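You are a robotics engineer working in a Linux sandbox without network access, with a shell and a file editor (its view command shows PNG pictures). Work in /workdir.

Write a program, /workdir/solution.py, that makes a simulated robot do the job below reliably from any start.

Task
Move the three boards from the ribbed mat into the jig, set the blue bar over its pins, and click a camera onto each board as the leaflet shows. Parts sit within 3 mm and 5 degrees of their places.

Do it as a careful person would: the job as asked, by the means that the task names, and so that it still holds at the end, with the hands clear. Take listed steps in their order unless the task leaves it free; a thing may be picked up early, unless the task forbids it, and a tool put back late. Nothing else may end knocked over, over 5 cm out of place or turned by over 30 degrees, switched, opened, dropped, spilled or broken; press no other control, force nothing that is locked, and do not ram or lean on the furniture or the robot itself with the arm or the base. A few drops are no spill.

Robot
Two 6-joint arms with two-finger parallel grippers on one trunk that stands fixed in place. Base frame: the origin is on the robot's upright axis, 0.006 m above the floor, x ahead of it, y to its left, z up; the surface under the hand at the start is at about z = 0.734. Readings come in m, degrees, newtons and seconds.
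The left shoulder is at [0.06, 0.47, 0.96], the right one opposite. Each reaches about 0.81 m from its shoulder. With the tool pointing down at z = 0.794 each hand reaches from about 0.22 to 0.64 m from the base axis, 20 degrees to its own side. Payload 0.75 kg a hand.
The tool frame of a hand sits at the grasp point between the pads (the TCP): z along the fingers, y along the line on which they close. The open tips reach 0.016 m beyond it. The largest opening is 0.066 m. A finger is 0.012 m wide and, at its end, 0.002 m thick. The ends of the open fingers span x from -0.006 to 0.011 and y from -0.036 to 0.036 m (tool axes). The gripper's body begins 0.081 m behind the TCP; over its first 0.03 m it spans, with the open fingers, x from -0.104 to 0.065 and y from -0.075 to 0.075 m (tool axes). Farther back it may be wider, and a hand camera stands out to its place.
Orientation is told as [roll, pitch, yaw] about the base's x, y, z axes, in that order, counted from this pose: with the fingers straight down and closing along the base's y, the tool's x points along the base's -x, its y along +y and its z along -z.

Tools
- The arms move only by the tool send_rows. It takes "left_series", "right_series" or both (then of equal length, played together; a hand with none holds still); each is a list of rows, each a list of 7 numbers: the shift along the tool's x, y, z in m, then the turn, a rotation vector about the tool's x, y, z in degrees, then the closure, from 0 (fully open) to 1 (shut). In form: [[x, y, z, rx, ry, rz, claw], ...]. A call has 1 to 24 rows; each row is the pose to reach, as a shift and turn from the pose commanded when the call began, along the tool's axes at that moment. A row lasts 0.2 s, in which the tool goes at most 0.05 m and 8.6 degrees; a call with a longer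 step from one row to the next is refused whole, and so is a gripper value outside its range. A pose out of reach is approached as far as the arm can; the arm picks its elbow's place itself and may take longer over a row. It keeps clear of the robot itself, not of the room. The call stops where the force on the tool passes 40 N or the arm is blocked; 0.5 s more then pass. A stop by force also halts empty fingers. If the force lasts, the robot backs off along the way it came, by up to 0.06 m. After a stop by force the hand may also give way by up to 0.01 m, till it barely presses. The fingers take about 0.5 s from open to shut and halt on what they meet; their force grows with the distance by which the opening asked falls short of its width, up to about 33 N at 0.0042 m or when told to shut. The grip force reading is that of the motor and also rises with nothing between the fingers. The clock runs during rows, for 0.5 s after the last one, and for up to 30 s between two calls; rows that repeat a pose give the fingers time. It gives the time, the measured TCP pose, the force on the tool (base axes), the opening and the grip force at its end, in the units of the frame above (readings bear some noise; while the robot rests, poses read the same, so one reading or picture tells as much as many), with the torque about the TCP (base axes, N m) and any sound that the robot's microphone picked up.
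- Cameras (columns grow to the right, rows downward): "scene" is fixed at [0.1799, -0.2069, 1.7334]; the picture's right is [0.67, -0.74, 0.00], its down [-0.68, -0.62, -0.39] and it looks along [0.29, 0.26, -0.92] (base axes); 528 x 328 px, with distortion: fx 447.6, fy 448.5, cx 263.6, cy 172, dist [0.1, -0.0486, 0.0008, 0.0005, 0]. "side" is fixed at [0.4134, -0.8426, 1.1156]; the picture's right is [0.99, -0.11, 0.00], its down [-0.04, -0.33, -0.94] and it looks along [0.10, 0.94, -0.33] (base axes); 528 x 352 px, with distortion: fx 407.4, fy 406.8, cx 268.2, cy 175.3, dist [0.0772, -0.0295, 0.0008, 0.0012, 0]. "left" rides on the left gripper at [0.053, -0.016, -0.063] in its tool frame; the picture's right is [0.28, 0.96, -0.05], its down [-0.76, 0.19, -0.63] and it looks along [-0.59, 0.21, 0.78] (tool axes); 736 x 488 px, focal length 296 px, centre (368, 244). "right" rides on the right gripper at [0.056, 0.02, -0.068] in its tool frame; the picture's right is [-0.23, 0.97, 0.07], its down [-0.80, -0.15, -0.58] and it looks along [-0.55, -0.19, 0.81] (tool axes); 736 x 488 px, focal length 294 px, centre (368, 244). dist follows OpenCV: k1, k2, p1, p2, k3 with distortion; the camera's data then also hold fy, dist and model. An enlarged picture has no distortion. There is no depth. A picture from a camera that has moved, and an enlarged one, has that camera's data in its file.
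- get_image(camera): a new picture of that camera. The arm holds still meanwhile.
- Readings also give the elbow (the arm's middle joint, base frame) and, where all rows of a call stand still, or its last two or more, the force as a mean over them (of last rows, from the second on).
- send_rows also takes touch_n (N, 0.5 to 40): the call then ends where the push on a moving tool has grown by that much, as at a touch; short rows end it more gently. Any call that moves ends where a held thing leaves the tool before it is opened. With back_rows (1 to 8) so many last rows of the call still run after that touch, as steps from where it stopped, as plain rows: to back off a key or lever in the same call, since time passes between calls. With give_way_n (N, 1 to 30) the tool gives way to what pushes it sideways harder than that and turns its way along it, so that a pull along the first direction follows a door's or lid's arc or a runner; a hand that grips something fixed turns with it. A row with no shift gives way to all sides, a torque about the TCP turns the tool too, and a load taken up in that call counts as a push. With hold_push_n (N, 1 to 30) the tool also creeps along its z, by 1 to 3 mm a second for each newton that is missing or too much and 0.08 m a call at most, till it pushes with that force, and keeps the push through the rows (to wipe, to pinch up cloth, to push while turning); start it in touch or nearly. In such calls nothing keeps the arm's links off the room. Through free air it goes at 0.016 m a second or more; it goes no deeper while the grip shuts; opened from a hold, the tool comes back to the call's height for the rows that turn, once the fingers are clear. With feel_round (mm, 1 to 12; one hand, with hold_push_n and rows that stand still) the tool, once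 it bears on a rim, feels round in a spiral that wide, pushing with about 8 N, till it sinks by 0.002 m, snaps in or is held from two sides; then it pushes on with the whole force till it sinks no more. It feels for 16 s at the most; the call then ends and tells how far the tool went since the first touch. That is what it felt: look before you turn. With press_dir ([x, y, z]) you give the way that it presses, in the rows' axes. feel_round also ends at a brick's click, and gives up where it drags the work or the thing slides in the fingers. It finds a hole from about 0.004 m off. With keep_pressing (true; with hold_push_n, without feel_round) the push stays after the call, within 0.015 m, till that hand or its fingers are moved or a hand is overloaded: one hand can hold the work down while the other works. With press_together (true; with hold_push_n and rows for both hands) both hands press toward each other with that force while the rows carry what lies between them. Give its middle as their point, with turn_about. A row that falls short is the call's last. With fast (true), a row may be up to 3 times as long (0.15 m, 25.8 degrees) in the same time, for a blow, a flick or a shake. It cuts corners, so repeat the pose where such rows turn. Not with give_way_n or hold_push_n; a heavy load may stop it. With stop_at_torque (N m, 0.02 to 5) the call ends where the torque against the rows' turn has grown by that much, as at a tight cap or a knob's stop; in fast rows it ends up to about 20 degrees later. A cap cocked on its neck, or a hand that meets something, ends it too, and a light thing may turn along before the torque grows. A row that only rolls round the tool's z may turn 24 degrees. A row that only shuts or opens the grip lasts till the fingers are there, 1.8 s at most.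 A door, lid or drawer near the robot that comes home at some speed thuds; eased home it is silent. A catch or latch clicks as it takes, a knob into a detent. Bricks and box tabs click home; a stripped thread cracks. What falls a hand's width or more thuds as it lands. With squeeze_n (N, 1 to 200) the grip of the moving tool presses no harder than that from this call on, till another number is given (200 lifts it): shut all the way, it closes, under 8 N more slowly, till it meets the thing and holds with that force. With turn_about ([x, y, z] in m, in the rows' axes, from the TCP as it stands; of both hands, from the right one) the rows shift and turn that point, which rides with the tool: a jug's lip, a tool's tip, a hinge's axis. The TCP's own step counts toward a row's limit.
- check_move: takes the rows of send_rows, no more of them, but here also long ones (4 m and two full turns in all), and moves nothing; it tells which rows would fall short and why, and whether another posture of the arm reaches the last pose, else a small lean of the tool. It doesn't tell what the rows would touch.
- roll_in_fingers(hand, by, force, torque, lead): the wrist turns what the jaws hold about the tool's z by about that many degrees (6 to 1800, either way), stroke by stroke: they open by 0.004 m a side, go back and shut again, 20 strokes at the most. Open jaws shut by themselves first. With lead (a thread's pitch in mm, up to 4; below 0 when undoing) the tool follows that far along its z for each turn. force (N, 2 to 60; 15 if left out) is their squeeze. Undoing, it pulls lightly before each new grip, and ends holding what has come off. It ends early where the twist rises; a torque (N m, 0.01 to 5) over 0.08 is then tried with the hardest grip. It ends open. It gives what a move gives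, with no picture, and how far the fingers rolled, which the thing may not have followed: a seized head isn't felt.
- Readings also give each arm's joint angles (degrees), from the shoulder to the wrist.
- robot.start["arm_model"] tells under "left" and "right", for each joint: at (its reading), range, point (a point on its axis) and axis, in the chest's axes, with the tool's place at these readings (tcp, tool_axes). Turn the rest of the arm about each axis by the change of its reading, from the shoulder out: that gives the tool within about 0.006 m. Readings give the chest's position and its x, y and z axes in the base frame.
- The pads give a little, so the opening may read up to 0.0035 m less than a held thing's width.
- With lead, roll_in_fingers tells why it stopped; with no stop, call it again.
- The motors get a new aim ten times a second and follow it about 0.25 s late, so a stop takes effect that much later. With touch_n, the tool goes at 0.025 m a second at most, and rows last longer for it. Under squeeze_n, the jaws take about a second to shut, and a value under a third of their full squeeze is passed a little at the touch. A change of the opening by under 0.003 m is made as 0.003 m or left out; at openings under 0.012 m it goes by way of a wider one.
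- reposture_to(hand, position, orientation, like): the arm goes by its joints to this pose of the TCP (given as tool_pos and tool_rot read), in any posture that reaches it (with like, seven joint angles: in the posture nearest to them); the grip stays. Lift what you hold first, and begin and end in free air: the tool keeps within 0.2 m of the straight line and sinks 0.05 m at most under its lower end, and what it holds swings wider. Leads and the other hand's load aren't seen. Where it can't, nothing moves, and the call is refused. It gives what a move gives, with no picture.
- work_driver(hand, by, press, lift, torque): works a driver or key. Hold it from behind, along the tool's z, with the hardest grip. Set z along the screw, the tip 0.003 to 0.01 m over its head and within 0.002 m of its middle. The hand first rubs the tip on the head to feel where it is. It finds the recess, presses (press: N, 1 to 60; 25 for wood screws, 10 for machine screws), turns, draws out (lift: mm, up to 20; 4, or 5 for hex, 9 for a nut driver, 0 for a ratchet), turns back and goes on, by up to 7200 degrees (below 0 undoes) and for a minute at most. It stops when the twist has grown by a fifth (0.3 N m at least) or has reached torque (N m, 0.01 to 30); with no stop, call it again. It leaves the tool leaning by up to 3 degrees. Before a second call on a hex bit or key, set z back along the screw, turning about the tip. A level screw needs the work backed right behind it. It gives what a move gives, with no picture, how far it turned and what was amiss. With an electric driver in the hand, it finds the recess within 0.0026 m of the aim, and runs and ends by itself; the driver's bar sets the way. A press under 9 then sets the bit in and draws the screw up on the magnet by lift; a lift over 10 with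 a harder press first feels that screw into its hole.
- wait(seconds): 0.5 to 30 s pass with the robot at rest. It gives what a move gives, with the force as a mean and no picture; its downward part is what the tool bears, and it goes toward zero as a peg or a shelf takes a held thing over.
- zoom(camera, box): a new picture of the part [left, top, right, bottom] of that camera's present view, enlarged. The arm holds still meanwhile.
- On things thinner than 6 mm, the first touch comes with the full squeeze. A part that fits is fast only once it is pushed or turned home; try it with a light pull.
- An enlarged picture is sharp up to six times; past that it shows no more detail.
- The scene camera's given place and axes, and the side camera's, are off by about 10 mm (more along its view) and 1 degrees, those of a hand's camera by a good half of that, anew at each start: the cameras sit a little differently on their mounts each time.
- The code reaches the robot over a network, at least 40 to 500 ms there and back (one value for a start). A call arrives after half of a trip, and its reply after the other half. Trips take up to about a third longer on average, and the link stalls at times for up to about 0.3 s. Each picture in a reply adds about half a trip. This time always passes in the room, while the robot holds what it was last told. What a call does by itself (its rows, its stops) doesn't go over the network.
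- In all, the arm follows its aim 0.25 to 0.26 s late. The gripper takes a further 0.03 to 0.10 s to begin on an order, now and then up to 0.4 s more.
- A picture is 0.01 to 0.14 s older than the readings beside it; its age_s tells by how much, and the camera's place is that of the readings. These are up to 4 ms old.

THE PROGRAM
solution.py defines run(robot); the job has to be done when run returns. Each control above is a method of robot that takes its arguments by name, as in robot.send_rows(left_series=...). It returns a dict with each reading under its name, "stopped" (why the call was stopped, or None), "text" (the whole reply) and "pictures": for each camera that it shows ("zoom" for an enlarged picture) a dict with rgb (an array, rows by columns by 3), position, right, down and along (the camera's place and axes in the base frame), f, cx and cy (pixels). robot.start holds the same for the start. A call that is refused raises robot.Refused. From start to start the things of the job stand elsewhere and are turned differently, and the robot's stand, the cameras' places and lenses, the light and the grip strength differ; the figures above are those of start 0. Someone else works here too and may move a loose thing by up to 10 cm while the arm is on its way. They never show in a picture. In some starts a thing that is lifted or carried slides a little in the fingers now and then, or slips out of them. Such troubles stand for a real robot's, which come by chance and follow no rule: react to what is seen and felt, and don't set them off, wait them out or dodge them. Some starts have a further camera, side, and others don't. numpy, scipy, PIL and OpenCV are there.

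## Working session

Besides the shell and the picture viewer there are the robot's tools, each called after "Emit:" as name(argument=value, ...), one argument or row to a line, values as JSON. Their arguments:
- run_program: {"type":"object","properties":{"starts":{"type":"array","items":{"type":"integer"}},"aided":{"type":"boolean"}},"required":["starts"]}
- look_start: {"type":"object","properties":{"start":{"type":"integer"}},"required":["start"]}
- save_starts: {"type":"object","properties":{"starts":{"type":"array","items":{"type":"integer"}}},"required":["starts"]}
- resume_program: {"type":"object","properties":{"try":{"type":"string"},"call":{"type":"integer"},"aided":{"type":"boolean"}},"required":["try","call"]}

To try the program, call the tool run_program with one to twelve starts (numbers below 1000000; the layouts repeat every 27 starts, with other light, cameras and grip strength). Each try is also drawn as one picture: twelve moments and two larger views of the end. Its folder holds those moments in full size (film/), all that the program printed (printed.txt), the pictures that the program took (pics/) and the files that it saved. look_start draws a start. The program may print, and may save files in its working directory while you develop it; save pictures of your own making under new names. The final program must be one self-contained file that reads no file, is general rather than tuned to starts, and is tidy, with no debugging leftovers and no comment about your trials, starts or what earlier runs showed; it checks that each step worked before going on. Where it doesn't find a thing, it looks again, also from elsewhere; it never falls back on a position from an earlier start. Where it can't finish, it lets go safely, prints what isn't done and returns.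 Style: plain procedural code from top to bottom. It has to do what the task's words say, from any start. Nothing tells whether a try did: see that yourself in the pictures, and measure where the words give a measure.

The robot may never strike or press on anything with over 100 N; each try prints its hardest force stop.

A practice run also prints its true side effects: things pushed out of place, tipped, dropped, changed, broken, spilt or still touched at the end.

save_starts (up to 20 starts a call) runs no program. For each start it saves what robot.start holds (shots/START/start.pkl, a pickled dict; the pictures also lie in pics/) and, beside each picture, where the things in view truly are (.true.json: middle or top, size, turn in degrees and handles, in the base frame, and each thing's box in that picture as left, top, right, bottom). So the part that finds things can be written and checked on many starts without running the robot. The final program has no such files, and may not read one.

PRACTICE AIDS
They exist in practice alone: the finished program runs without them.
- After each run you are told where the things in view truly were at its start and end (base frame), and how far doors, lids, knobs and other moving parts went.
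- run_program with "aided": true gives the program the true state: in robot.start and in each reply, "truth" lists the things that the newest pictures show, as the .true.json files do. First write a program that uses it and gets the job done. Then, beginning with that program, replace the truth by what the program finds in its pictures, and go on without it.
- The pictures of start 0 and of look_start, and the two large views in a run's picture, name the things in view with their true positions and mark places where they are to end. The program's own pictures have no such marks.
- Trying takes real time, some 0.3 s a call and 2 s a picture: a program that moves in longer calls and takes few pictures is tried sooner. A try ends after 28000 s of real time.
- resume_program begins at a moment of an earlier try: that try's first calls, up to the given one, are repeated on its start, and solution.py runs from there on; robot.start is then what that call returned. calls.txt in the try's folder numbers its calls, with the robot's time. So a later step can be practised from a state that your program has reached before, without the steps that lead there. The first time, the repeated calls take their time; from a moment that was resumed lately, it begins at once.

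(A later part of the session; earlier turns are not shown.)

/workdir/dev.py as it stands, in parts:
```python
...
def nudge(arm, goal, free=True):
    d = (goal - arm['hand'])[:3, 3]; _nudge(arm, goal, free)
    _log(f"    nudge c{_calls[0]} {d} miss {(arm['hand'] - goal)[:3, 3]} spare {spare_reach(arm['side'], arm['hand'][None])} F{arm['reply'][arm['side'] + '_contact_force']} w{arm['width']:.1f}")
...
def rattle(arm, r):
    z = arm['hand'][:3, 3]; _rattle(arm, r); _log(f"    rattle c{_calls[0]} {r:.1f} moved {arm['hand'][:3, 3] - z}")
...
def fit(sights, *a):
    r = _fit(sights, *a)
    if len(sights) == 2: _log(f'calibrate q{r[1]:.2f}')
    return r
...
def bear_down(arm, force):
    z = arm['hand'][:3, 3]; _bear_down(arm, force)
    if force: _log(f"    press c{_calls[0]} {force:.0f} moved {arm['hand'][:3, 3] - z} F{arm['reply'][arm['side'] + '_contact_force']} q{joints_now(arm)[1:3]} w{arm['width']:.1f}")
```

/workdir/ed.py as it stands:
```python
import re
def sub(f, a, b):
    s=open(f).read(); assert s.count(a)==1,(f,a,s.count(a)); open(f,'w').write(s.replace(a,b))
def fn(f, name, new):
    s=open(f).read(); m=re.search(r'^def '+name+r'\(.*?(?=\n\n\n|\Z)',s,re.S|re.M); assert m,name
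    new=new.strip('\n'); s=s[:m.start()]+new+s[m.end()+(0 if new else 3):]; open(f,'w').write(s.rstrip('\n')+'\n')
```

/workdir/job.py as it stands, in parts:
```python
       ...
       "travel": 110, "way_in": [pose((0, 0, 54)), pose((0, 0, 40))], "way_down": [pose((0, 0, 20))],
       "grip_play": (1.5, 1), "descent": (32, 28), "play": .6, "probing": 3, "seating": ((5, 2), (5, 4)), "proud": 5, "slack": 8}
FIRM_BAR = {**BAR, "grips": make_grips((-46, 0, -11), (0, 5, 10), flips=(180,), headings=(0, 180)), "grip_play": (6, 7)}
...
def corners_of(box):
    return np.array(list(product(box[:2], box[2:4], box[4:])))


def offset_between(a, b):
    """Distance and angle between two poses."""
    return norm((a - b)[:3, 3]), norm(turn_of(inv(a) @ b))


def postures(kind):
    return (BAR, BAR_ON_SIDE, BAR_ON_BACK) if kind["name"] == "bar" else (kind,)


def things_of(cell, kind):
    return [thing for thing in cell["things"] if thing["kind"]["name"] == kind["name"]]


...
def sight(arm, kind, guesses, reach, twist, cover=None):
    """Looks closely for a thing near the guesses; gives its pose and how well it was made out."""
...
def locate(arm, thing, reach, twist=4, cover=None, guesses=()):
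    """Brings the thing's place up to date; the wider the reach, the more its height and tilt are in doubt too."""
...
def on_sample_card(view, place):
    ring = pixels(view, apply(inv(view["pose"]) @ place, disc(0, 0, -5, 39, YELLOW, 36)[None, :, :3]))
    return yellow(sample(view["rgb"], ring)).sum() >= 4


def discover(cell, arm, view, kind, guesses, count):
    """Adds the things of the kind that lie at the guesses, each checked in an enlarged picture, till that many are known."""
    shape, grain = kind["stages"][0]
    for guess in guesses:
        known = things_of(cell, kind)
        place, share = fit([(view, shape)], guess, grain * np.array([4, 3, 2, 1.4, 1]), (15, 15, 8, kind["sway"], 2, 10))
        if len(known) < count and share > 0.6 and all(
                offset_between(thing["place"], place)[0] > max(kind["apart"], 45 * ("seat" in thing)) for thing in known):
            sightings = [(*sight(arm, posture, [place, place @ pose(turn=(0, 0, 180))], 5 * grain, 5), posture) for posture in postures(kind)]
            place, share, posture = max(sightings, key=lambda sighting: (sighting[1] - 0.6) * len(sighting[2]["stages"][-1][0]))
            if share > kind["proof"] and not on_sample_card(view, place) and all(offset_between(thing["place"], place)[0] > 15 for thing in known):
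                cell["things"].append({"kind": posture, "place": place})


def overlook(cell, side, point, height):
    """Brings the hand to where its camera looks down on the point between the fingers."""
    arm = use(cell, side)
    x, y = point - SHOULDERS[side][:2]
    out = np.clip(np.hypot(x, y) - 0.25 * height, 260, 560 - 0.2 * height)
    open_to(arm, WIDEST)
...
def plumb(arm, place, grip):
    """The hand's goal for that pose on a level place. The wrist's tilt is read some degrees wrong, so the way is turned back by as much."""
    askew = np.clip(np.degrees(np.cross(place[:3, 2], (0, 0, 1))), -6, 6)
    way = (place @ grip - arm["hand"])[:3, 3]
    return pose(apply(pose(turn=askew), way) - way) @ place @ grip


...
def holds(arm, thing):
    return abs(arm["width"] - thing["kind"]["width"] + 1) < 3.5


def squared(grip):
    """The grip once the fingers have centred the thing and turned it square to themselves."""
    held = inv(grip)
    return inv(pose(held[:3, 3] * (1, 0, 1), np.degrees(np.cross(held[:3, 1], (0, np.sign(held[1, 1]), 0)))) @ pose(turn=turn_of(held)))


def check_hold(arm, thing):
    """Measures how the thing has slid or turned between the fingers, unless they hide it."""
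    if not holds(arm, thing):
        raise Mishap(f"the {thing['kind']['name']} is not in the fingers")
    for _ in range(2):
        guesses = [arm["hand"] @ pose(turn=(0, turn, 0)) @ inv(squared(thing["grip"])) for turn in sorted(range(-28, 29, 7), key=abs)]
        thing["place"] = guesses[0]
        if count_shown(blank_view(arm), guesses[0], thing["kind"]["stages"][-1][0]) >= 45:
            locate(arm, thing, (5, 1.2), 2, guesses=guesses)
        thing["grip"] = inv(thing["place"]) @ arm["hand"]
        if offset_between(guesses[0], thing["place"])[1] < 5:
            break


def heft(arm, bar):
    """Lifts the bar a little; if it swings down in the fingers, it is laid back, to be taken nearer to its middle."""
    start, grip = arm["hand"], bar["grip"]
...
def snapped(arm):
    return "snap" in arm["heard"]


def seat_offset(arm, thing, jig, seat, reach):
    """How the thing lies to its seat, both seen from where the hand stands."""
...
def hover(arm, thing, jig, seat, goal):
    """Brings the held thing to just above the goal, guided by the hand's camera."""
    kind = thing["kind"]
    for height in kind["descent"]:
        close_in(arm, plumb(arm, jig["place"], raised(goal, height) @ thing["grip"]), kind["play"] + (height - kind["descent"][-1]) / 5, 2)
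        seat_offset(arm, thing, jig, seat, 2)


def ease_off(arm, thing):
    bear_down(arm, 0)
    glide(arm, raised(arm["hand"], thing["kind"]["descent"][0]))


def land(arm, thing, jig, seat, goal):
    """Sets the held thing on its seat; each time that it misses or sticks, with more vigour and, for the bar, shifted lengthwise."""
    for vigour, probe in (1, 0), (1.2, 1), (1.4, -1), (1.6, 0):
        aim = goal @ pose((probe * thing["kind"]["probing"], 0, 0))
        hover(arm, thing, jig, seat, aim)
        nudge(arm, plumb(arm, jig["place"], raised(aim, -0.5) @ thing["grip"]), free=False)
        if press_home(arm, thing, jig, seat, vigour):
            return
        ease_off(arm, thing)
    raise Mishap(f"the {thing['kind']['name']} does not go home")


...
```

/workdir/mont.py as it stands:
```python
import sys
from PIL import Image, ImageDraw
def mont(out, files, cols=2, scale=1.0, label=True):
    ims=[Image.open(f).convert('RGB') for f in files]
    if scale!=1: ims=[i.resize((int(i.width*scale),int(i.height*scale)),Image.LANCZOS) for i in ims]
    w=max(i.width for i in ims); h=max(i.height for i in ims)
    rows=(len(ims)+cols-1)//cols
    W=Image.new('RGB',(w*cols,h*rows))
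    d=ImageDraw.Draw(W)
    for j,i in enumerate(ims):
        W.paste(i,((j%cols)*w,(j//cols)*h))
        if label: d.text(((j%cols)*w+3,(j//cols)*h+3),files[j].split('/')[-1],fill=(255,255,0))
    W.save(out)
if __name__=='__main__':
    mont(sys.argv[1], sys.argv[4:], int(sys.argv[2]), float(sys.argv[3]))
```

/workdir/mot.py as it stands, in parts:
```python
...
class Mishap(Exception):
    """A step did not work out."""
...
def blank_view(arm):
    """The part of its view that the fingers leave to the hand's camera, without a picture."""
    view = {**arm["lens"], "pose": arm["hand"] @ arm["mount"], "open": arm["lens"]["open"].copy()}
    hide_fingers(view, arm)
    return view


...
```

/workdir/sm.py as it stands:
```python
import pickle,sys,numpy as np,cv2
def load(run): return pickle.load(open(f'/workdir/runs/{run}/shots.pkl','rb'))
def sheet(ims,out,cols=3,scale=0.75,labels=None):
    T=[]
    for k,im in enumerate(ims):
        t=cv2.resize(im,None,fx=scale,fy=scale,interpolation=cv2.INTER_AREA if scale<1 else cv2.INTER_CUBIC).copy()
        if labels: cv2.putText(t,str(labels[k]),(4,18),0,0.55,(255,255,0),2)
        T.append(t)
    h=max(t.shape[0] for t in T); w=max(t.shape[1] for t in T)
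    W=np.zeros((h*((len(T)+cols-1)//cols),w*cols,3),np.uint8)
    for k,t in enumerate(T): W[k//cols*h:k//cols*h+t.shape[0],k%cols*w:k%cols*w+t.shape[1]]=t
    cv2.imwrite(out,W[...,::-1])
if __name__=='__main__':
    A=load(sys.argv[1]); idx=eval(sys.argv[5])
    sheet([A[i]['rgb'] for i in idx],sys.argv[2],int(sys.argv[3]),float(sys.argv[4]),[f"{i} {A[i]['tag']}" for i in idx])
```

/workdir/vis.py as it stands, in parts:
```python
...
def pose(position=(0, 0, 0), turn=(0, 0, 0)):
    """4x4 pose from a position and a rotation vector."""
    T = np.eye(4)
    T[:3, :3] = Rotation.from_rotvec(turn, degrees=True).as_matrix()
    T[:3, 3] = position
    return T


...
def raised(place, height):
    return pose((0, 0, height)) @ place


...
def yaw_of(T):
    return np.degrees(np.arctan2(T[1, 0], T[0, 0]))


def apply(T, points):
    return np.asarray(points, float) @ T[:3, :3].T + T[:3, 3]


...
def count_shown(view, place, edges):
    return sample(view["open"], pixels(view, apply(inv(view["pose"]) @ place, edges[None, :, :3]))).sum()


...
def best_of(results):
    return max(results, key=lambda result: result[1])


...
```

```bash
cd /workdir && cat runs/061_start11/log.txt | cut -c1-170 | sed -n '/c346/,/c366/p'; echo ......; cat runs/061_start11/log.txt | cut -c1-170 | sed -n '/#96/,$p'; grep -n '"descent"' job_058.py; python mont.py v/a.png 3 0.6 runs/061_start11/ov/{1,2,5,9,19,21,48,49,50}.jpg
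```

```text
  #45 c346 jig bring_over r8 q0.74 d[ 1.1 -0.8  0.1] [-0.  -0.1 -0.1]
bring_over bar [ 0.   3.  36.6] [0.5 0.7 0.5]
tilt [0. 0. 0.] gripforce 32.8 corner [-53.1   0.2 -10.4]
    nudge c347 [ 2.7 -0.3 -5.2] miss [-1.1 -0.  -1.3] spare [50.3] F[-3.6, -3.2, -1.3] w15.4
  #46 c348 bar check_hold r(5, 1.2) q0.90 d[-0.  -0.2 -0. ] [0.  0.2 0.1]
  #47 c349 jig hover r2 q0.73 d[ 0.2  0.  -0.2] [ 0.   0.1 -0. ]
hover bar [-0.2  1.  30.1] [0.4 1.2 0.2]
    nudge c350 [ 0.9  0.2 -3.1] miss [-0.3  0.2  0.6] spare [49.7] F[-3.0, -2.2, -0.9] w15.4
  #48 c351 bar check_hold r(5, 1.2) q0.92 d[ 1.2 -0.2 -0. ] [0.  0.  0.1]
  #49 c352 jig hover r2 q0.75 d[ 0.2 -0.1  0.3] [-0.1 -0.1 -0. ]
hover bar [ 1.4  0.1 27.4] [ 0.3  1.1 -0.1]
    nudge c354 [  0.1  -1.3 -28.8] miss [ 6.5  5.8 24.2] spare [48.] F[-7.6, -6.8, 19.2] w15.4
    press c355 5 moved [0.7 0.5 0. ] F[0.3, -0.1, 9.2] q[57.2 54.7] w15.4
    rattle c356 2.0 moved [-0.1 -0.1 -0.1]
  #50 c357 bar check_hold r(5, 1.2) q0.93 d[-1.2 -0.3 -0.2] [ 0.   0.3 -0.4]
  #51 c358 jig press_home r3 q0.73 d[ 0.5 -0.3 -0.1] [-0.1  0.  -0.1]
press_home bar [ 5.9 -6.2 23.9] [-0.9 -0.  -0.7]
    press c359 5 moved [-0.1  0.   0.1] F[-1.4, -0.7, 5.7] q[57. 55.] w15.4
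    rattle c360 4.0 moved [-1.3 -3.8 -7.5]
  #52 c361 bar check_hold r(5, 1.2) q0.94 d[-0.3 -0.7 -5.2] [-0.   6.8 -0.5]
  #53 c362 bar check_hold r(5, 1.2) q0.89 d[-0.6 -0.7  0.2] [-0.  -0.2 -0.5]
  #54 c363 jig press_home r3 q0.72 d[0.6 0.  0.1] [-0.  0. -0.]
press_home bar [ 0.9 -6.1 11.2] [-0.3  6.9 -1.5]
    out c366 moved [ 1.6  1.3 33.7] w36.4
......
  #96 c477 jig hover r2 q0.74 d[-0.  -0.2 -0.1] [-0.1  0.1  0.1]
hover bar [ 3.9 -0.1 26.8] [ 1.4  1.2 -0.2]
    nudge c479 [  0.2  -0.7 -28.2] miss [-0.1  5.1  3.7] spare [41.5] F[-2.7, 0.7, 0.1] w15.3
    press c480 6 moved [ 0.1 -0.4 -1.5] F[1.1, 0.2, 4.5] q[60.4 53. ] w15.3
    rattle c481 2.4 moved [0.2 0.  0. ]
  #97 c482 bar check_hold r(5, 1.2) q0.92 d[0.6 0.2 0. ] [-0. -0.  0.]
  #98 c483 jig press_home r3 q0.78 d[ 2.1 -1.   0.2] [ 0.1 -0.2 -0.2]
press_home bar [8.7 0.4 1. ] [1.7 1.  0.1]
    out c486 moved [ 1.5  1.5 33.3] w36.4
  #99 c488 bar on_seat r16 q0.85 d[3.1 3.5 2.2] [0.  0.5 0.4]
  #100 c489 jig on_seat r16 q0.79 d[-3.2  1.6 -0.2] [0.2 0.3 0.3]
check bar [2.1 0.6 1.9] [-0.3  0.7  0.1]
29:         "descent": (12, 7), "play": .6, "seating": ((7, 2), (7, 4)), "proud": 1.2, "slack": 2}
36:       "descent": (30, 26), "play": .6, "seating": ((5, 2), (5, 3), (5, 4)), "proud": 2, "slack": 8}
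44:          "descent": (7,), "play": .8, "seating": ((2, 0),), "proud": 2.4, "slack": 1.2}
523:    for height in kind["descent"]:
524:        close_in(arm, raised(jig["place"] @ goal @ thing["grip"], height), kind["play"] + (height - kind["descent"][-1]) / 5, 2)
530:    glide(arm, raised(arm["hand"], thing["kind"]["descent"][0]))
```

View /workdir/v/a.png

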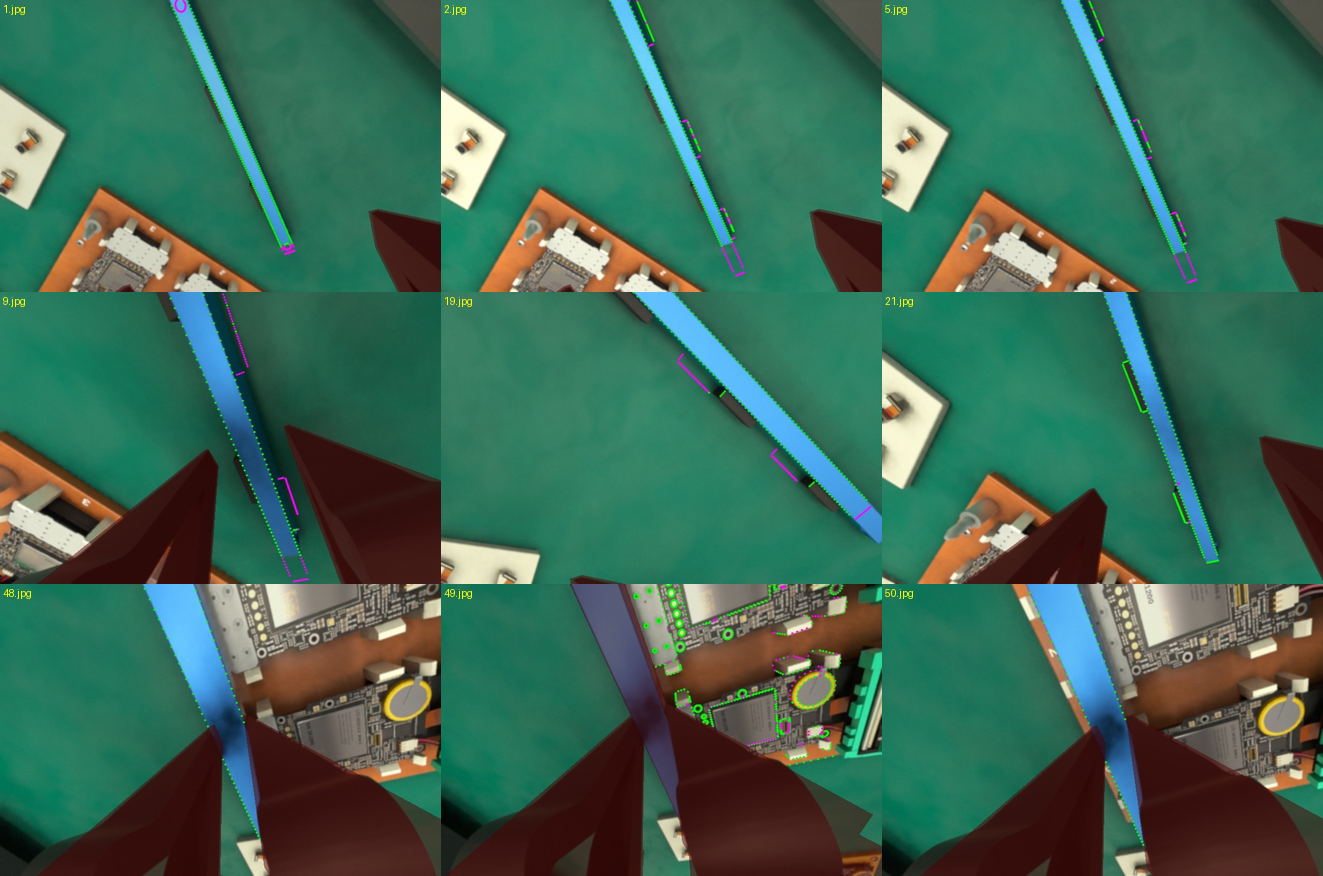

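```bash
cd /workdir; sed -n '/^def make_view/,$p' vis.py; grep -n "BAR_" vis.py; grep -h "bar discover" keep/05[28]*/log.txt | awk '{print $6}' | sort | uniq -c | tr '\n' ' '
```

```text
def make_view(picture, correction=np.eye(4)):
    return {"pose": from_axes([picture["right"], picture["down"], picture["along"]], picture["position"]) @ correction,
            "f": picture["f"], "centre": np.array([picture["cx"], picture["cy"]]) - 0.5,
            "rgb": cv2.GaussianBlur(picture["rgb"].astype(np.float32), (0, 0), 0.7),
            "open": np.ones(picture["rgb"].shape[:2], np.uint8)}


def pixels(view, local):
    """Pixels of points given in the camera's axes."""
    return local[..., :2] / np.maximum(local[..., 2:], 1) * view["f"] + view["centre"]


def sample(image, at):
    at = at.astype(np.float32)
    return cv2.remap(image, at[..., 0], at[..., 1], cv2.INTER_LINEAR)


def count_shown(view, place, edges):
    return sample(view["open"], pixels(view, apply(inv(view["pose"]) @ place, edges[None, :, :3]))).sum()


def silhouette(shape, eye):
    """Edge points as seen from eye: a side that faces it shows its foot."""
    points = shape[:, :3].copy()
    facing = np.cross(eye - points, shape[:, 3:6])[:, 2] > 0
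    points[facing, 2] = shape[facing, 6]
    return points


def match_edges(view, shape, place, reach):
    """Looks across each edge of the shape for the step in colour that belongs to it."""
    to_camera = inv(view["pose"]) @ place
    points = silhouette(shape, inv(to_camera)[:3, 3])
    local = apply(to_camera, points)
    at = pixels(view, local)
    shown = (sample(view["open"], at[None])[0] > 0) & (local[:, 2] > 10)
    points, local, at, shape = points[shown], local[shown], at[shown], shape[shown]
    if not shown.any():
        return points, at, at, np.zeros(0, bool)
    along = pixels(view, local + 0.1 * shape[:, 3:6] @ to_camera[:3, :3].T) - at
    along /= norm(along, axis=1, keepdims=True)
    across = np.c_[along[:, 1], -along[:, 0]]
    span = int(np.clip(reach * view["f"] / np.median(local[:, 2]), 2, 40)) + 2
    steps = np.arange(-span, span + 1)
    strip = sum(sample(view["rgb"], at[:, None] + steps[:, None] * across[:, None] + k * along[:, None]) for k in (-1, 0, 1)) / 3
    rise = np.einsum("nsc,nc->ns", strip[:, 2:] - strip[:, :-2], TINTS[shape[:, 7].astype(int)])
    before, here, after = rise[:, :-2], rise[:, 1:-1], rise[:, 2:]
    merit = np.sqrt(here * ((here >= before) & (here > after) & (here > 7))) * np.exp(-(steps[2:-2] / span) ** 2)
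    best = np.arange(len(at)), merit.argmax(1)
    offset = steps[2:-2][best[1]] + (before - after)[best] / np.minimum(2 * (before - 2 * here + after)[best], -1e-6)
    return points, at + offset[:, None] * across, across, merit[best] > 0


def fit(sights, guess, reaches, leeway=(15, 15, 15, 3, 3, 10), place=None, least=0):
    """Pose at which the shapes lie on their edges in the views, and the share found of those in sight, or of the least expected."""
    place = guess if place is None else place
    stiffness = 1 / np.square(leeway)
    for reach in reaches:
        matches = [match_edges(view, shape, place, reach) for view, shape in sights]
        for _ in range(3):
            drift = inv(guess) @ place
            normal, pull, hits = np.diag(stiffness), stiffness * np.r_[drift[:3, 3], turn_of(drift)], []
            for (view, _), (points, edge, across, found) in zip(sights, matches):
                to_camera = inv(view["pose"]) @ place
                local = apply(to_camera, points)
                scale = view["f"] / local[:, 2]
                error = ((pixels(view, local) - edge) * across).sum(1)
                slope = scale[:, None] * np.c_[across, -(across * local[:, :2]).sum(1) / local[:, 2]] @ to_camera[:3, :3]
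                slope = np.c_[slope, np.radians(np.cross(points, slope))]
                spread = np.maximum(0.6, reach * scale / 2.5)
                weight = found / (1 + (error / spread) ** 2) ** 2 / (2 * spread) ** 2
                normal += slope.T @ (slope * weight[:, None])
                pull += slope.T @ (weight * error)
                hits += list(found & (abs(error) < np.maximum(1, reach * scale / 2)))
            change = -np.linalg.solve(normal, pull)
            place = place @ pose(change[:3], change[3:])
    return place, np.sum(hits) / max(len(hits), least, 60)


def best_of(results):
    return max(results, key=lambda result: result[1])


def top_view(view, frame, half, grain):
    """The picture laid on the plane z = 0 of frame: rows run along y, columns along x."""
    xs, ys = (np.arange(-n, n + 1) * grain for n in np.ceil(np.divide(half, grain)))
    local = apply(inv(view["pose"]) @ frame, np.stack(np.broadcast_arrays(xs, ys[:, None], 0), -1))
    at = pixels(view, local)
    blur = 0.4 * grain * view["f"] / norm(view["pose"][:3, 3] - frame[:3, 3])
    shown = cv2.erode(sample(view["open"], at) * (local[..., 2] > 10), np.ones((5, 5)))
    return sample(cv2.GaussianBlur(view["rgb"], (0, 0), blur), at), shown


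def scan(view, shape, guess, reach, twist, grain, count=1):
    """The likeliest poses of the shape in its plane, within reach and twist of the guess."""
    eye = apply(inv(guess), view["pose"][:3, 3])
    rim = int(norm(shape[:, :3], axis=1).max() * 1.2 / grain) + 2
    turns = np.linspace(-twist, twist, 2 * int(twist * rim / 150) + 3)
    image, shown = top_view(view, guess, np.ones(2) * reach + rim * grain, grain)
    image = cv2.GaussianBlur(image, (0, 0), 1)
    angles = np.arange(16) * np.pi / 8
    answer = {}
    for tint in np.unique(shape[:, 7]):
        down, right = np.gradient(image @ TINTS[int(tint)])
        gain = shown / (np.hypot(down, right) + 1 + image.mean(2) / 25)
        answer[tint] = [((right * np.cos(a) + down * np.sin(a)) * gain).astype(np.float32) for a in angles]
    size = np.subtract(shown.shape, 2 * rim)
    best, best_turn = np.full(size, -1e9, np.float32), np.zeros(size)
    for turn in turns:
        turned = pose(turn=(0, 0, turn))
        points = silhouette(shape, apply(inv(turned), eye))
        points = apply(turned, [points, points + shape[:, 3:6]])
        points, onward = eye + (points - eye) * eye[2] / (eye[2] - points[..., 2:])
        cells = np.clip(np.round(points[:, :2] / grain).astype(int) + rim, 0, 2 * rim)
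        facing = np.round(np.arctan2((onward - points)[:, 0], (points - onward)[:, 1]) * 8 / np.pi).astype(int) % 16
        score = np.zeros(size, np.float32)
        for (x, y), way, tint in zip(cells, facing, shape[:, 7]):
            score += answer[tint][way][y:y + size[0], x:x + size[1]]
        best_turn[score > best] = turn
        best = np.maximum(best, score)
    best -= np.float32(0.06 * best.max() * norm(np.indices(size).T / size - 0.5, axis=2).T)
    places = []
    for _ in range(count):
        y, x = np.unravel_index(best.argmax(), size)
        places.append(guess @ pose(((x - size[1] // 2) * grain, (y - size[0] // 2) * grain, 0), (0, 0, best_turn[y, x])))
        cv2.circle(best, (int(x), int(y)), rim // 2, -1e9, -1)
    return places


def yellow(rgb):
    red, green, blue = np.moveaxis(rgb, -1, 0)
    return (blue < 0.58 * green) & (red > 0.9 * green) & (red < 1.24 * green)


def tumbled_boards(view, bench):
    """Poses for boards that lie askew: any yellow ring may hold a coin cell, with the white keypad in some direction from it."""
    turns = Rotation.from_euler("xyz", list(product(range(-50, 51, 10), range(-48, 25, 6), range(0, 360, 3))), degrees=True)
    square, coin = patch(-1, 1, -1, 1, 0, LIGHT, .3)[:, :3], np.array([46.5, 16.5, 3])
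    rims = [(square * (16 + out, 30 + out, 1) - (44.8, 0, 0) - coin) @ turns.inv().as_matrix() for out in (-3, 3)]
    rings, places = cv2.dilate(np.uint8(yellow(view["rgb"])), np.ones((5, 5))), []
    for ring in cv2.findContours(rings, cv2.RETR_EXTERNAL, cv2.CHAIN_APPROX_NONE)[0]:
        (middle, radius), fits = cv2.minEnclosingCircle(ring), []
        for blur in (1.5, 2.5, 3.5, 4.5):
            centre = apply(view["pose"], np.r_[middle - view["centre"], view["f"]] * 12.2 / max(radius - blur, 1))
            if -20 < centre[2] - bench < 140:
                inside, outside = (sample(view["rgb"].min(2), pixels(view, apply(inv(view["pose"]), centre + rim))) for rim in rims)
                for turn in turns[np.argsort((outside - inside).clip(-60).sum(1))[:4]].as_rotvec(degrees=True):
                    fits.append(fit([(view, BOARD_ROUGH)], pose(centre, turn) @ pose(-coin), (6, 4.5, 3, 2, 1.5)))
        places += [place for place, _ in sorted(fits, key=lambda result: result[1])[-2:]]
    return places


def shape_from(eye, edges, kind):
    """The edges, with the outlines of the kind's posts, as far as none of its covers hides them from eye."""
    shape = np.vstack([edges] + [outline(post, eye, SKY, 3) for post in kind.get("posts", ())])
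    for frame, box in kind.get("covers", ()):
        start, ends = apply(inv(frame), eye), apply(inv(frame), silhouette(shape, eye))
        crossings = (np.reshape(box, (3, 2)).T[:, None] - start) / (ends - start)
        entering, leaving = crossings.min(0).max(1), crossings.max(0).min(1)
        shape = shape[(entering > leaving) | (leaving > 0.999)]
    return shape


def jog(view, kind, place, share):
    """A poor fit may rest on part of the edges only, so it is tried anew, turned and moved about those."""
    eye = apply(inv(place), view["pose"][:3, 3])
    stages = [(shape_from(eye, edges, kind), grain) for edges, grain in kind["stages"]]
    least = count_shown(view, place, stages[-1][0])
    while 0.1 < share < 0.65:
        points, _, _, found = match_edges(view, stages[-1][0], place, 2 * stages[-1][1])
        pivot, results = points[found].sum(0) / max(found.sum(), 1), []
        for sign, (shift, *turn) in product((1, -1), np.diag([0.05, 2 * kind["sway"], 4, 4])):
            trial = start = place @ pose(pivot + sign * shift * (eye - pivot), sign * np.array(turn)) @ pose(-pivot)
            for shape, grain in stages:
                trial, merit = fit([(view, shape)], start, grain * NARROWING, (15, 15, 10, kind["sway"], 3, 5), trial, least)
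            results.append((trial, merit))
        if best_of(results)[1] < share + 0.025:
            break
        place, share = best_of(results)
    return place, share


def home_in(view, kind, guesses, reach, twist):
    """Scans and fits ever finer shapes round one guess after another; gives the best pose and its share of edges found."""
    along, across = np.ones(2) * reach
    stages = [stage for stage in kind["stages"][:-1] if along > 2.5 * stage[1]] + kind["stages"][-1:]
    leeway = (along, across, min(along / 3, 10), kind["sway"], 2, twist)
    results, merits = [], []
    for guess in guesses:
        place, near = guess, (reach, twist)
        for stage, (edges, grain) in enumerate(stages):
            shape = shape_from(apply(inv(place), view["pose"][:3, 3]), edges, kind)
            place = scan(view, shape, place, *near, grain)[0]
            prior = prior if stage else place
            least = count_shown(view, guesses[0], shape) if along <= 5 else 0
            place, share = fit([(view, shape)], prior, grain * NARROWING, leeway, place, least)
            near = (2 * grain, 2)
        results.append(jog(view, kind, place, share))
        strays = [norm((inv(start) @ results[-1][0])[:3, 3] / (along, across, along)) for start in (guess, guesses[0])]
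        merits.append(results[-1][1] - 0.02 * strays[0] - 0.02 * min(strays[1], 3))
        if max(merits) > 0.83 - 0.05 * min(len(results), 3):
            break
    return results[np.argmax(merits)]
122:BAR_EDGES = np.vstack([bar_face(7.7), disc(-142, 0, 0, 4.72, DARK, 28), disc(142, 0, 0, 4.72, DARK, 28)])
123:BAR_SIDE_EDGES = np.vstack([bar_face(5.8)] + [patch(x - 15, x + 15, -10.8, -6, -2, DARK, 1, foot=-14, sides=(0, 1, 3)) for x in SLOTS])
124:BAR_BACK_EDGES = np.vstack([BAR_EDGES] + [patch(x - 15, x + 15, -6, 6, 5, DARK, 1, foot=0) for x in SLOTS])
      1 q0.44       1 q0.45       5 q0.47       4 q0.48       1 q0.49       3 q0.50       3 q0.51       3 q0.63       1 q0.65       4 q0.66       1 q0.69       1 q0.70       1 q0.73       1 q0.74       1 q0.76       1 q0.77       1 q0.82       2 q0.86       1 q0.87       1 q0.89       1 q0.92       3 q0.98       1 q0.99       8 q1.00 
```

```bash
cd /workdir && grep -n "def bar_face" -A8 vis.py; grep -n "^TINTS" -B3 -A6 vis.py; for f in keep/05[28]*/log.txt keep/039*/log.txt; do echo -n "$(basename $(dirname $f)) "; grep -E "^(hover|press_home|check) bar|^set_in bar" $f | tail -3 | tr -s ' ' | tr '\n' ' '; echo; done
```

```text
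89:def bar_face(half):
90-    return np.vstack([patch(-148, 148, -half, half, 0, ROYAL, 3, sides=(0, 2)), patch(-151.8, 151.8, -half, half, 0, ROYAL, 1, sides=(1, 3))])
91-
92-
93-def fingers_shape(width):
94-    edges = []
95-    for side in (1, -1):
96-        corners = np.array([(12, 12.6, -9), (7.04, 1.66, 16), (7.04, .06, 16), (-2.94, .06, 16), (-17.06, 3.9, -24)])
97-        corners = ((corners + (0, width / 2, 0)) * (1, side, 1))[::side]
40-# A shape is a list of edge samples: point, direction, height of the foot below it, tint.
41-# The tint is the change of colour met when crossing the edge from its right to its left.
42-
43:TINTS = np.array([[.4, .4, .4], [-.4, -.4, -.4], [.5, .5, -1], [1, 0, -1], [-1, 0, 1], [0, -1, 1], [0, -.2, 1], [.4, -.9, 1]],
44-                 np.float32)
45-LIGHT, DARK, YELLOW, ORANGE, STEEL, BLUE, SKY, ROYAL = range(8)
46-
47-
48-def line(start, end, tint, step, foot=None):
49-    start, end = np.array(start, float), np.array(end, float)
052_start29 hover bar [ 1.9 -0.1 23.1] [1.1 1.9 0.1] press_home bar [ 4.1 0.5 -2.3] [1.8 3. 0.3] check bar [ 0.2 0.6 -1.6] [-0.1 1.4 0.1] 
052_start30 hover bar [ 0.4 -0.8 23.5] [0.6 0.7 0. ] press_home bar [ 0.7 0.9 -0.3] [1.4 0.9 0.2] check bar [ 0.5 0.5 -1.2] [-0.1 1.3 0.2] 
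052_start31 
052_start35 hover bar [-0.5 0.8 25.8] [-0.7 -0.5 -0.3] press_home bar [-0.6 -0.1 0.9] [-1.4 -0.5 -0.2] check bar [-0.3 0.3 -1.2] [ 0.2 -1.1 -0. ] 
052_start40 hover bar [-1.2 0.2 22.1] [-0.1 1.5 -0.1] press_home bar [1.5 0.8 0.4] [0.1 0.9 0.1] check bar [-0.3 0.9 -0.7] [-0.1 0.9 0. ] 
052_start42 hover bar [ 1.1 -0.7 25.3] [-0.7 0.4 -0.1] press_home bar [ 1.5 -0.2 -0. ] [-1.7 1.1 -0.1] check bar [-1.7 -0.8 -2.9] [ 0.2 1.2 -0. ] 
052_start51 hover bar [-0.2 1.4 24.7] [-0.1 -0.5 -0.1] press_home bar [-1.2 -0.4 0. ] [-0.9 -1.1 0.1] check bar [ 0.1 -0.8 -1. ] [ 0.2 -1. 0. ] 
052_start53 hover bar [-0.6 -0.6 24.2] [0.1 0.7 0.2] press_home bar [ -3.7 -5.6 -17.9] [-0.8 14.8 -3.5] check bar [-0.7 -1.1 -2.1] [ 0. 1.5 -0.1] 
058_start11 
058_start16 hover bar [-0.4 -0.7 22.6] [-0.5 -1.1 0. ] press_home bar [-0.8 -0.6 0.7] [-0.8 -0.8 0.1] check bar [ 0.1 -0.9 -0.8] [ 0.1 -1. 0.1] 
058_start17 hover bar [ 0.5 -0.9 24.1] [0.4 0.9 0.1] press_home bar [ 0.8 0.4 -0.6] [0.9 1.1 0.3] check bar [-0.3 0.3 -1. ] [-0. 0.8 0.3] 
058_start18 hover bar [ 0.1 -1. 23.7] [-0.9 -0.2 -0.3] press_home bar [-0.8 -0.3 1.3] [-1.1 -0.5 0.1] check bar [-0.4 -0.7 0.2] [ 0.1 -0.8 0.1] 
058_start19 hover bar [ -6.9 -12.6 16. ] [ 4.8 -9.8 8.6] 
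058_start22 press_home bar [-1.2 0.2 11.3] [ 0.7 2.7 -0.2] press_home bar [-0.1 0.5 5.8] [ 1. 2.6 -0.1] check bar [-0.6 0.8 -1. ] [-0.2 1. 0. ] 
058_start30 press_home bar [ 1.5 -3. 15.6] [ 0.6 0.5 -0.9] press_home bar [0.2 0.9 1.9] [1.4 1.1 0. ] check bar [ 0.3 0.8 -0.7] [-0. 1.1 0.2] 
058_start31 press_home bar [ 2.1 -0.2 3. ] [-1.1 0.1 -0.2] press_home bar [ 0.1 -0.2 4. ] [-1.6 -0.8 0.1] hover bar [ 0.6 0.1 25.3] [-0.8 2.4 0.2] 
058_start40 hover bar [ 2.4 -0.4 26. ] [ 1.5 0.9 -0.6] press_home bar [-0.8 -0.6 2.4] [ 1.9 -0.3 0. ] check bar [ 0.1 -0. -0.3] [ 0.1 -0.9 0.1] 
058_start9 hover bar [-0.5 0.3 23.5] [0.5 1.3 0. ] press_home bar [ 0.2 -0.3 0.2] [ 1.1 0.6 -0. ] check bar [ 0.2 0.3 -1.5] [-0.1 1.1 0. ] 
039_start0 set_in bar [-0.6 -0.9 25.4] [-0.2 -0.5 -0. ] press_home bar [-1.7 0.1 0.1] [-0.3 -1.1 0.1] check bar [-0.1 0.2 -0.9] [ 0. -0.9 0.1] 
039_start1 set_in bar [ 1.9 1.3 23.9] [-0. -0.9 0. ] press_home bar [-0.1 -0.5 0.8] [-0.8 -0.6 -0. ] check bar [ 0.4 -0.8 -0.6] [ 0.1 -1. 0. ] 
039_start15 set_in bar [-1.5 1.4 26.6] [ 0.1 -0.3 -0.5] press_home bar [-0.9 0.4 0.1] [ 0.8 -0.8 0. ] check bar [ 0.4 0.8 -2.3] [-0. -1.4 -0. ] 
039_start2 
039_start24 
039_start4 
039_start5 set_in bar [-0. -0.9 24.5] [-1. -1. -0.1] press_home bar [-0.3 -0.2 -0.7] [-1. -0.9 0.1] check bar [ 0.2 -0.3 -2.1] [ 0.2 -1.1 0. ] 
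039_start7 set_in bar [-1.3 -2.6 24.5] [-0.3 0.3 0.4] press_home bar [-0.7 -0.6 1.1] [-0.8 -0.2 -0. ] check bar [-0.4 -0.7 -0.7] [ 0.1 -1. 0.1] 
```

```bash
cd /workdir && python - <<'E'
from ed import *
fn('job.py','discover','''def discover(cell, arm, view, kind, guesses, count):
    """Adds the things of the kind that lie at the guesses, each checked in an enlarged picture, till that many are known."""
    shape, grain = kind["stages"][0]
    reach = (45, 10) if kind["name"] == "bar" else 5 * grain
    for guess in guesses:
        known = things_of(cell, kind)
        place, share = fit([(view, shape)], guess, grain * np.array([4, 3, 2, 1.4, 1]), (15, 15, 8, kind["sway"], 2, 10))
        taken = any(offset_between(thing["place"], place)[0] < max(kind["apart"], 45 * ("seat" in thing)) for thing in known)
        if len(known) >= count or share < 0.6 or taken or abs(place - guess)[2, 3] > 45:
            continue
        sightings = []
        for posture in postures(kind):
            seen, share = sight(arm, posture, [place, place @ pose(turn=(0, 0, 180))], reach, 5)
            new = all(offset_between(thing["place"], seen)[0] > 15 for thing in known)
            if share > kind["proof"] and new and abs(seen - guess)[2, 3] < 45 and not on_sample_card(view, seen):
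                sightings.append(({"kind": posture, "place": seen}, (share - 0.6) * len(posture["stages"][-1][0])))
        if sightings:
            cell["things"].append(best_of(sightings)[0])
''')
fn('job.py','check_hold','''def check_hold(arm, thing):
    """Measures how the thing has slid or turned between the fingers, as far as they don't hide it."""
    if not holds(arm, thing):
        raise Mishap(f"the {thing['kind']['name']} is not in the fingers")
    view, edges, along = blank_view(arm), thing["kind"]["stages"][-1][0], thing["grip"][0, 3]
    for _ in range(2):
        guesses = [arm["hand"] @ pose(turn=(0, turn, 0)) @ inv(squared(thing["grip"])) for turn in sorted(range(-28, 29, 7), key=abs)]
        thing["place"] = guesses[0]
        if count_shown(view, guesses[0], edges) >= 45:
            locate(arm, thing, (5, 1.2), 2, guesses=guesses)
        if count_shown(view, thing["place"], edges[abs(edges[:, 4]) > 0.7]) < 6:
            thing["place"] = thing["place"] @ pose(((inv(thing["place"]) @ arm["hand"])[0, 3] - along, 0, 0))
        thing["grip"] = inv(thing["place"]) @ arm["hand"]
        if offset_between(guesses[0], thing["place"])[1] < 5:
            break
''')
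fn('job.py','press_home','''def sink(arm, goal):
    """Lowers the hand toward the goal as far as it gets, in steps so short that it hardly veers where it is held up."""
    gap = np.inf
    while gap > 11 and (arm["hand"] - goal)[2, 3] < gap - 4:
        gap = (arm["hand"] - goal)[2, 3]
        nudge(arm, raised(goal, gap - 8 if gap > 11 else 0), free=False)


def press_home(arm, thing, jig, seat, aim, vigour):
    """Presses the held thing down at the aim; tells whether it is seen to touch its seat."""
    kind, hand = thing["kind"], plumb(arm, jig["place"], raised(aim, -0.5) @ thing["grip"])
    for force, radius in kind["seating"]:
        sink(arm, hand)
        bear_down(arm, vigour * force)
        if radius:
            rattle(arm, vigour * radius)
        offset = seat_offset(arm, thing, jig, seat, 3)
        lowest = apply(offset, corners_of(kind["boxes"][0]) * (.8, .8, 0))[:, 2].min()
        *aside, turned = np.divide([*offset[:2, 3], yaw_of(offset)], kind["slack"])
        if snapped(arm) or lowest < kind["proud"] and max(norm(aside), abs(turned)) < vigour:
            return True
    return False
''')
fn('job.py','land','''def land(arm, thing, jig, seat, goal):
    """Sets the held thing on its seat; each time that it misses or sticks, with more vigour and, for the bar, shifted lengthwise."""
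    for vigour, probe in (1, 0), (1.2, 1), (1.4, -1), (1.6, 2):
        aim = goal @ pose((probe * thing["kind"]["probing"] * thing["grip"][0, 0], 0, 0))
        hover(arm, thing, jig, seat, aim)
        if press_home(arm, thing, jig, seat, aim, vigour):
            return
        ease_off(arm, thing)
    raise Mishap(f"the {thing['kind']['name']} does not go home")
''')
sub('job.py','"proud": 1.2, "slack": 2}','"proud": 1.2, "slack": (2, 2, 4.4)}')
sub('job.py','"probing": 3, "seating": ((5, 2), (5, 4)), "proud": 5, "slack": 8}','"probing": 4, "seating": ((5, 2), (5, 3), (5, 3)), "proud": 5, "slack": (12, 3, 1.5)}')
sub('job.py','"proud": 2.4, "slack": 1.2}','"proud": 2.4, "slack": (1.2, 1.2, 2.6)}')
E
cat redo.py; cat reg.py
```

```text
"""offline: redo home_in on saved overlays: python redo.py run '(i,j)' cols ; writes v/a.png"""
import sys,pickle,glob
from job import *
from sm import sheet
np.set_printoptions(suppress=True,precision=1)
KINDS={k['name']:k for k in (BOARD,BAR,CAMERA,JIG,REST)}
def draw(view, kind, place):
    shape,reach=kind['stages'][-1]; shape=shape_from(apply(inv(place),view['pose'][:3,3]),shape,kind)
    im = np.clip(view['rgb'], 0, 255).astype(np.uint8); im[view['open'] == 0] = im[view['open'] == 0] // 2 + np.uint8((40, 0, 0))
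    pts, edge, across, found = match_edges(view, shape, place, reach)
    if len(pts):
        at = pixels(view, apply(inv(view['pose']) @ place, pts)); good = found & (abs(((at - edge) * across).sum(1)) < 1.3)
        for (x, y), g in zip(at, good): cv2.circle(im, (int(round(x * 8)), int(round(y * 8))), 10, (0, 255, 0) if g else (255, 0, 255), -1, 16, 3)
    return im
def load(run,i):
    run=sorted(glob.glob(f'keep/*{run}')+glob.glob(f'runs/*{run}'))[0]
    v,kind,guess,reach,twist,leeway,place,share=pickle.load(open(f'{run}/ov/{i}.pkl','rb'))
    v['rgb']=cv2.imdecode(v['rgb'],1).astype(np.float32); v['open']=cv2.imdecode(v['open'],0)
    return v,KINDS[kind] if isinstance(kind,str) else kind,guess,reach,twist,place,share
if __name__=='__main__':
    ims=[];idx=list(eval(sys.argv[2]))
    for i in idx:
        v,kind,guess,reach,twist,place,share=load(sys.argv[1],i)
        p,q=home_in(v,kind,guess,reach,twist); d=inv(guess[0])@p
        print(i,kind['name'],f'q {share:.2f}->{q:.2f}',d[:3,3],turn_of(d),'vs old',(inv(place)@p)[:3,3]); ims.append(draw(v,kind,p))
    cols=int(sys.argv[3]) if len(sys.argv)>3 else 2
    sheet(ims,'v/a.png',cols,min(1,1600/736/cols),idx)
"""regression: redo all saved looks; print those that change"""
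from redo import *
import re,time
n=0; t=time.process_time()
for d in sorted(sum((glob.glob(f'keep/{p}*') for p in sys.argv[2].split(',')),[]))[int(sys.argv[1])::2]:
    for l in open(d+'/log.txt'):
        m=re.search(r'#(\d+) c\d+ (\w+) (\w+) r',l)
        if not m or not re.search(sys.argv[3],l): continue
        v,kind,guess,reach,twist,place,share=load(d[5:],int(m[1])); g0=guess[0]
        if m[3]=='check_hold' and np.ndim(reach)==0:
            best=None
            for a in pickle.load(open(glob.glob(d+'/state*.pkl')[0],'rb'))['arms'].values():
                hand=v['pose']@inv(a['mount']); e=norm(hand@pose(turn=(0,7,0))@inv(hand)@guess[0]-guess[1])
                if best is None or e<best[0]: best=e,hand
            hand=best[1]; guess=[hand@pose(turn=(0,k,0))@inv(squared(inv(g0)@hand)) for k in (0,7,-7,14,-14,21,-21)]; reach,twist=(5,1.2),2
            if count_shown(v,guess[0],kind['stages'][-1][0])<45: continue
        elif m[3] not in('discover','check_hold'): guess=guess[0]@np.array([pose((0,0,h),(r,p,0)) for least,h,r,p in DOUBTS if reach>=least])
        p,q=home_in(v,kind,guess,reach,twist); e=inv(place)@p; n+=1
        if max(q,share)>.4 and (abs(q-share)>.08 or norm(e[:2,3])>1.5 or norm(turn_of(e))>3): print(d[5:].replace('start',''),m[1],m[2],m[3],f'{share:.2f}>{q:.2f}',e[:3,3],turn_of(e),flush=True)
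print(n,'looks',round(time.process_time()-t))
```

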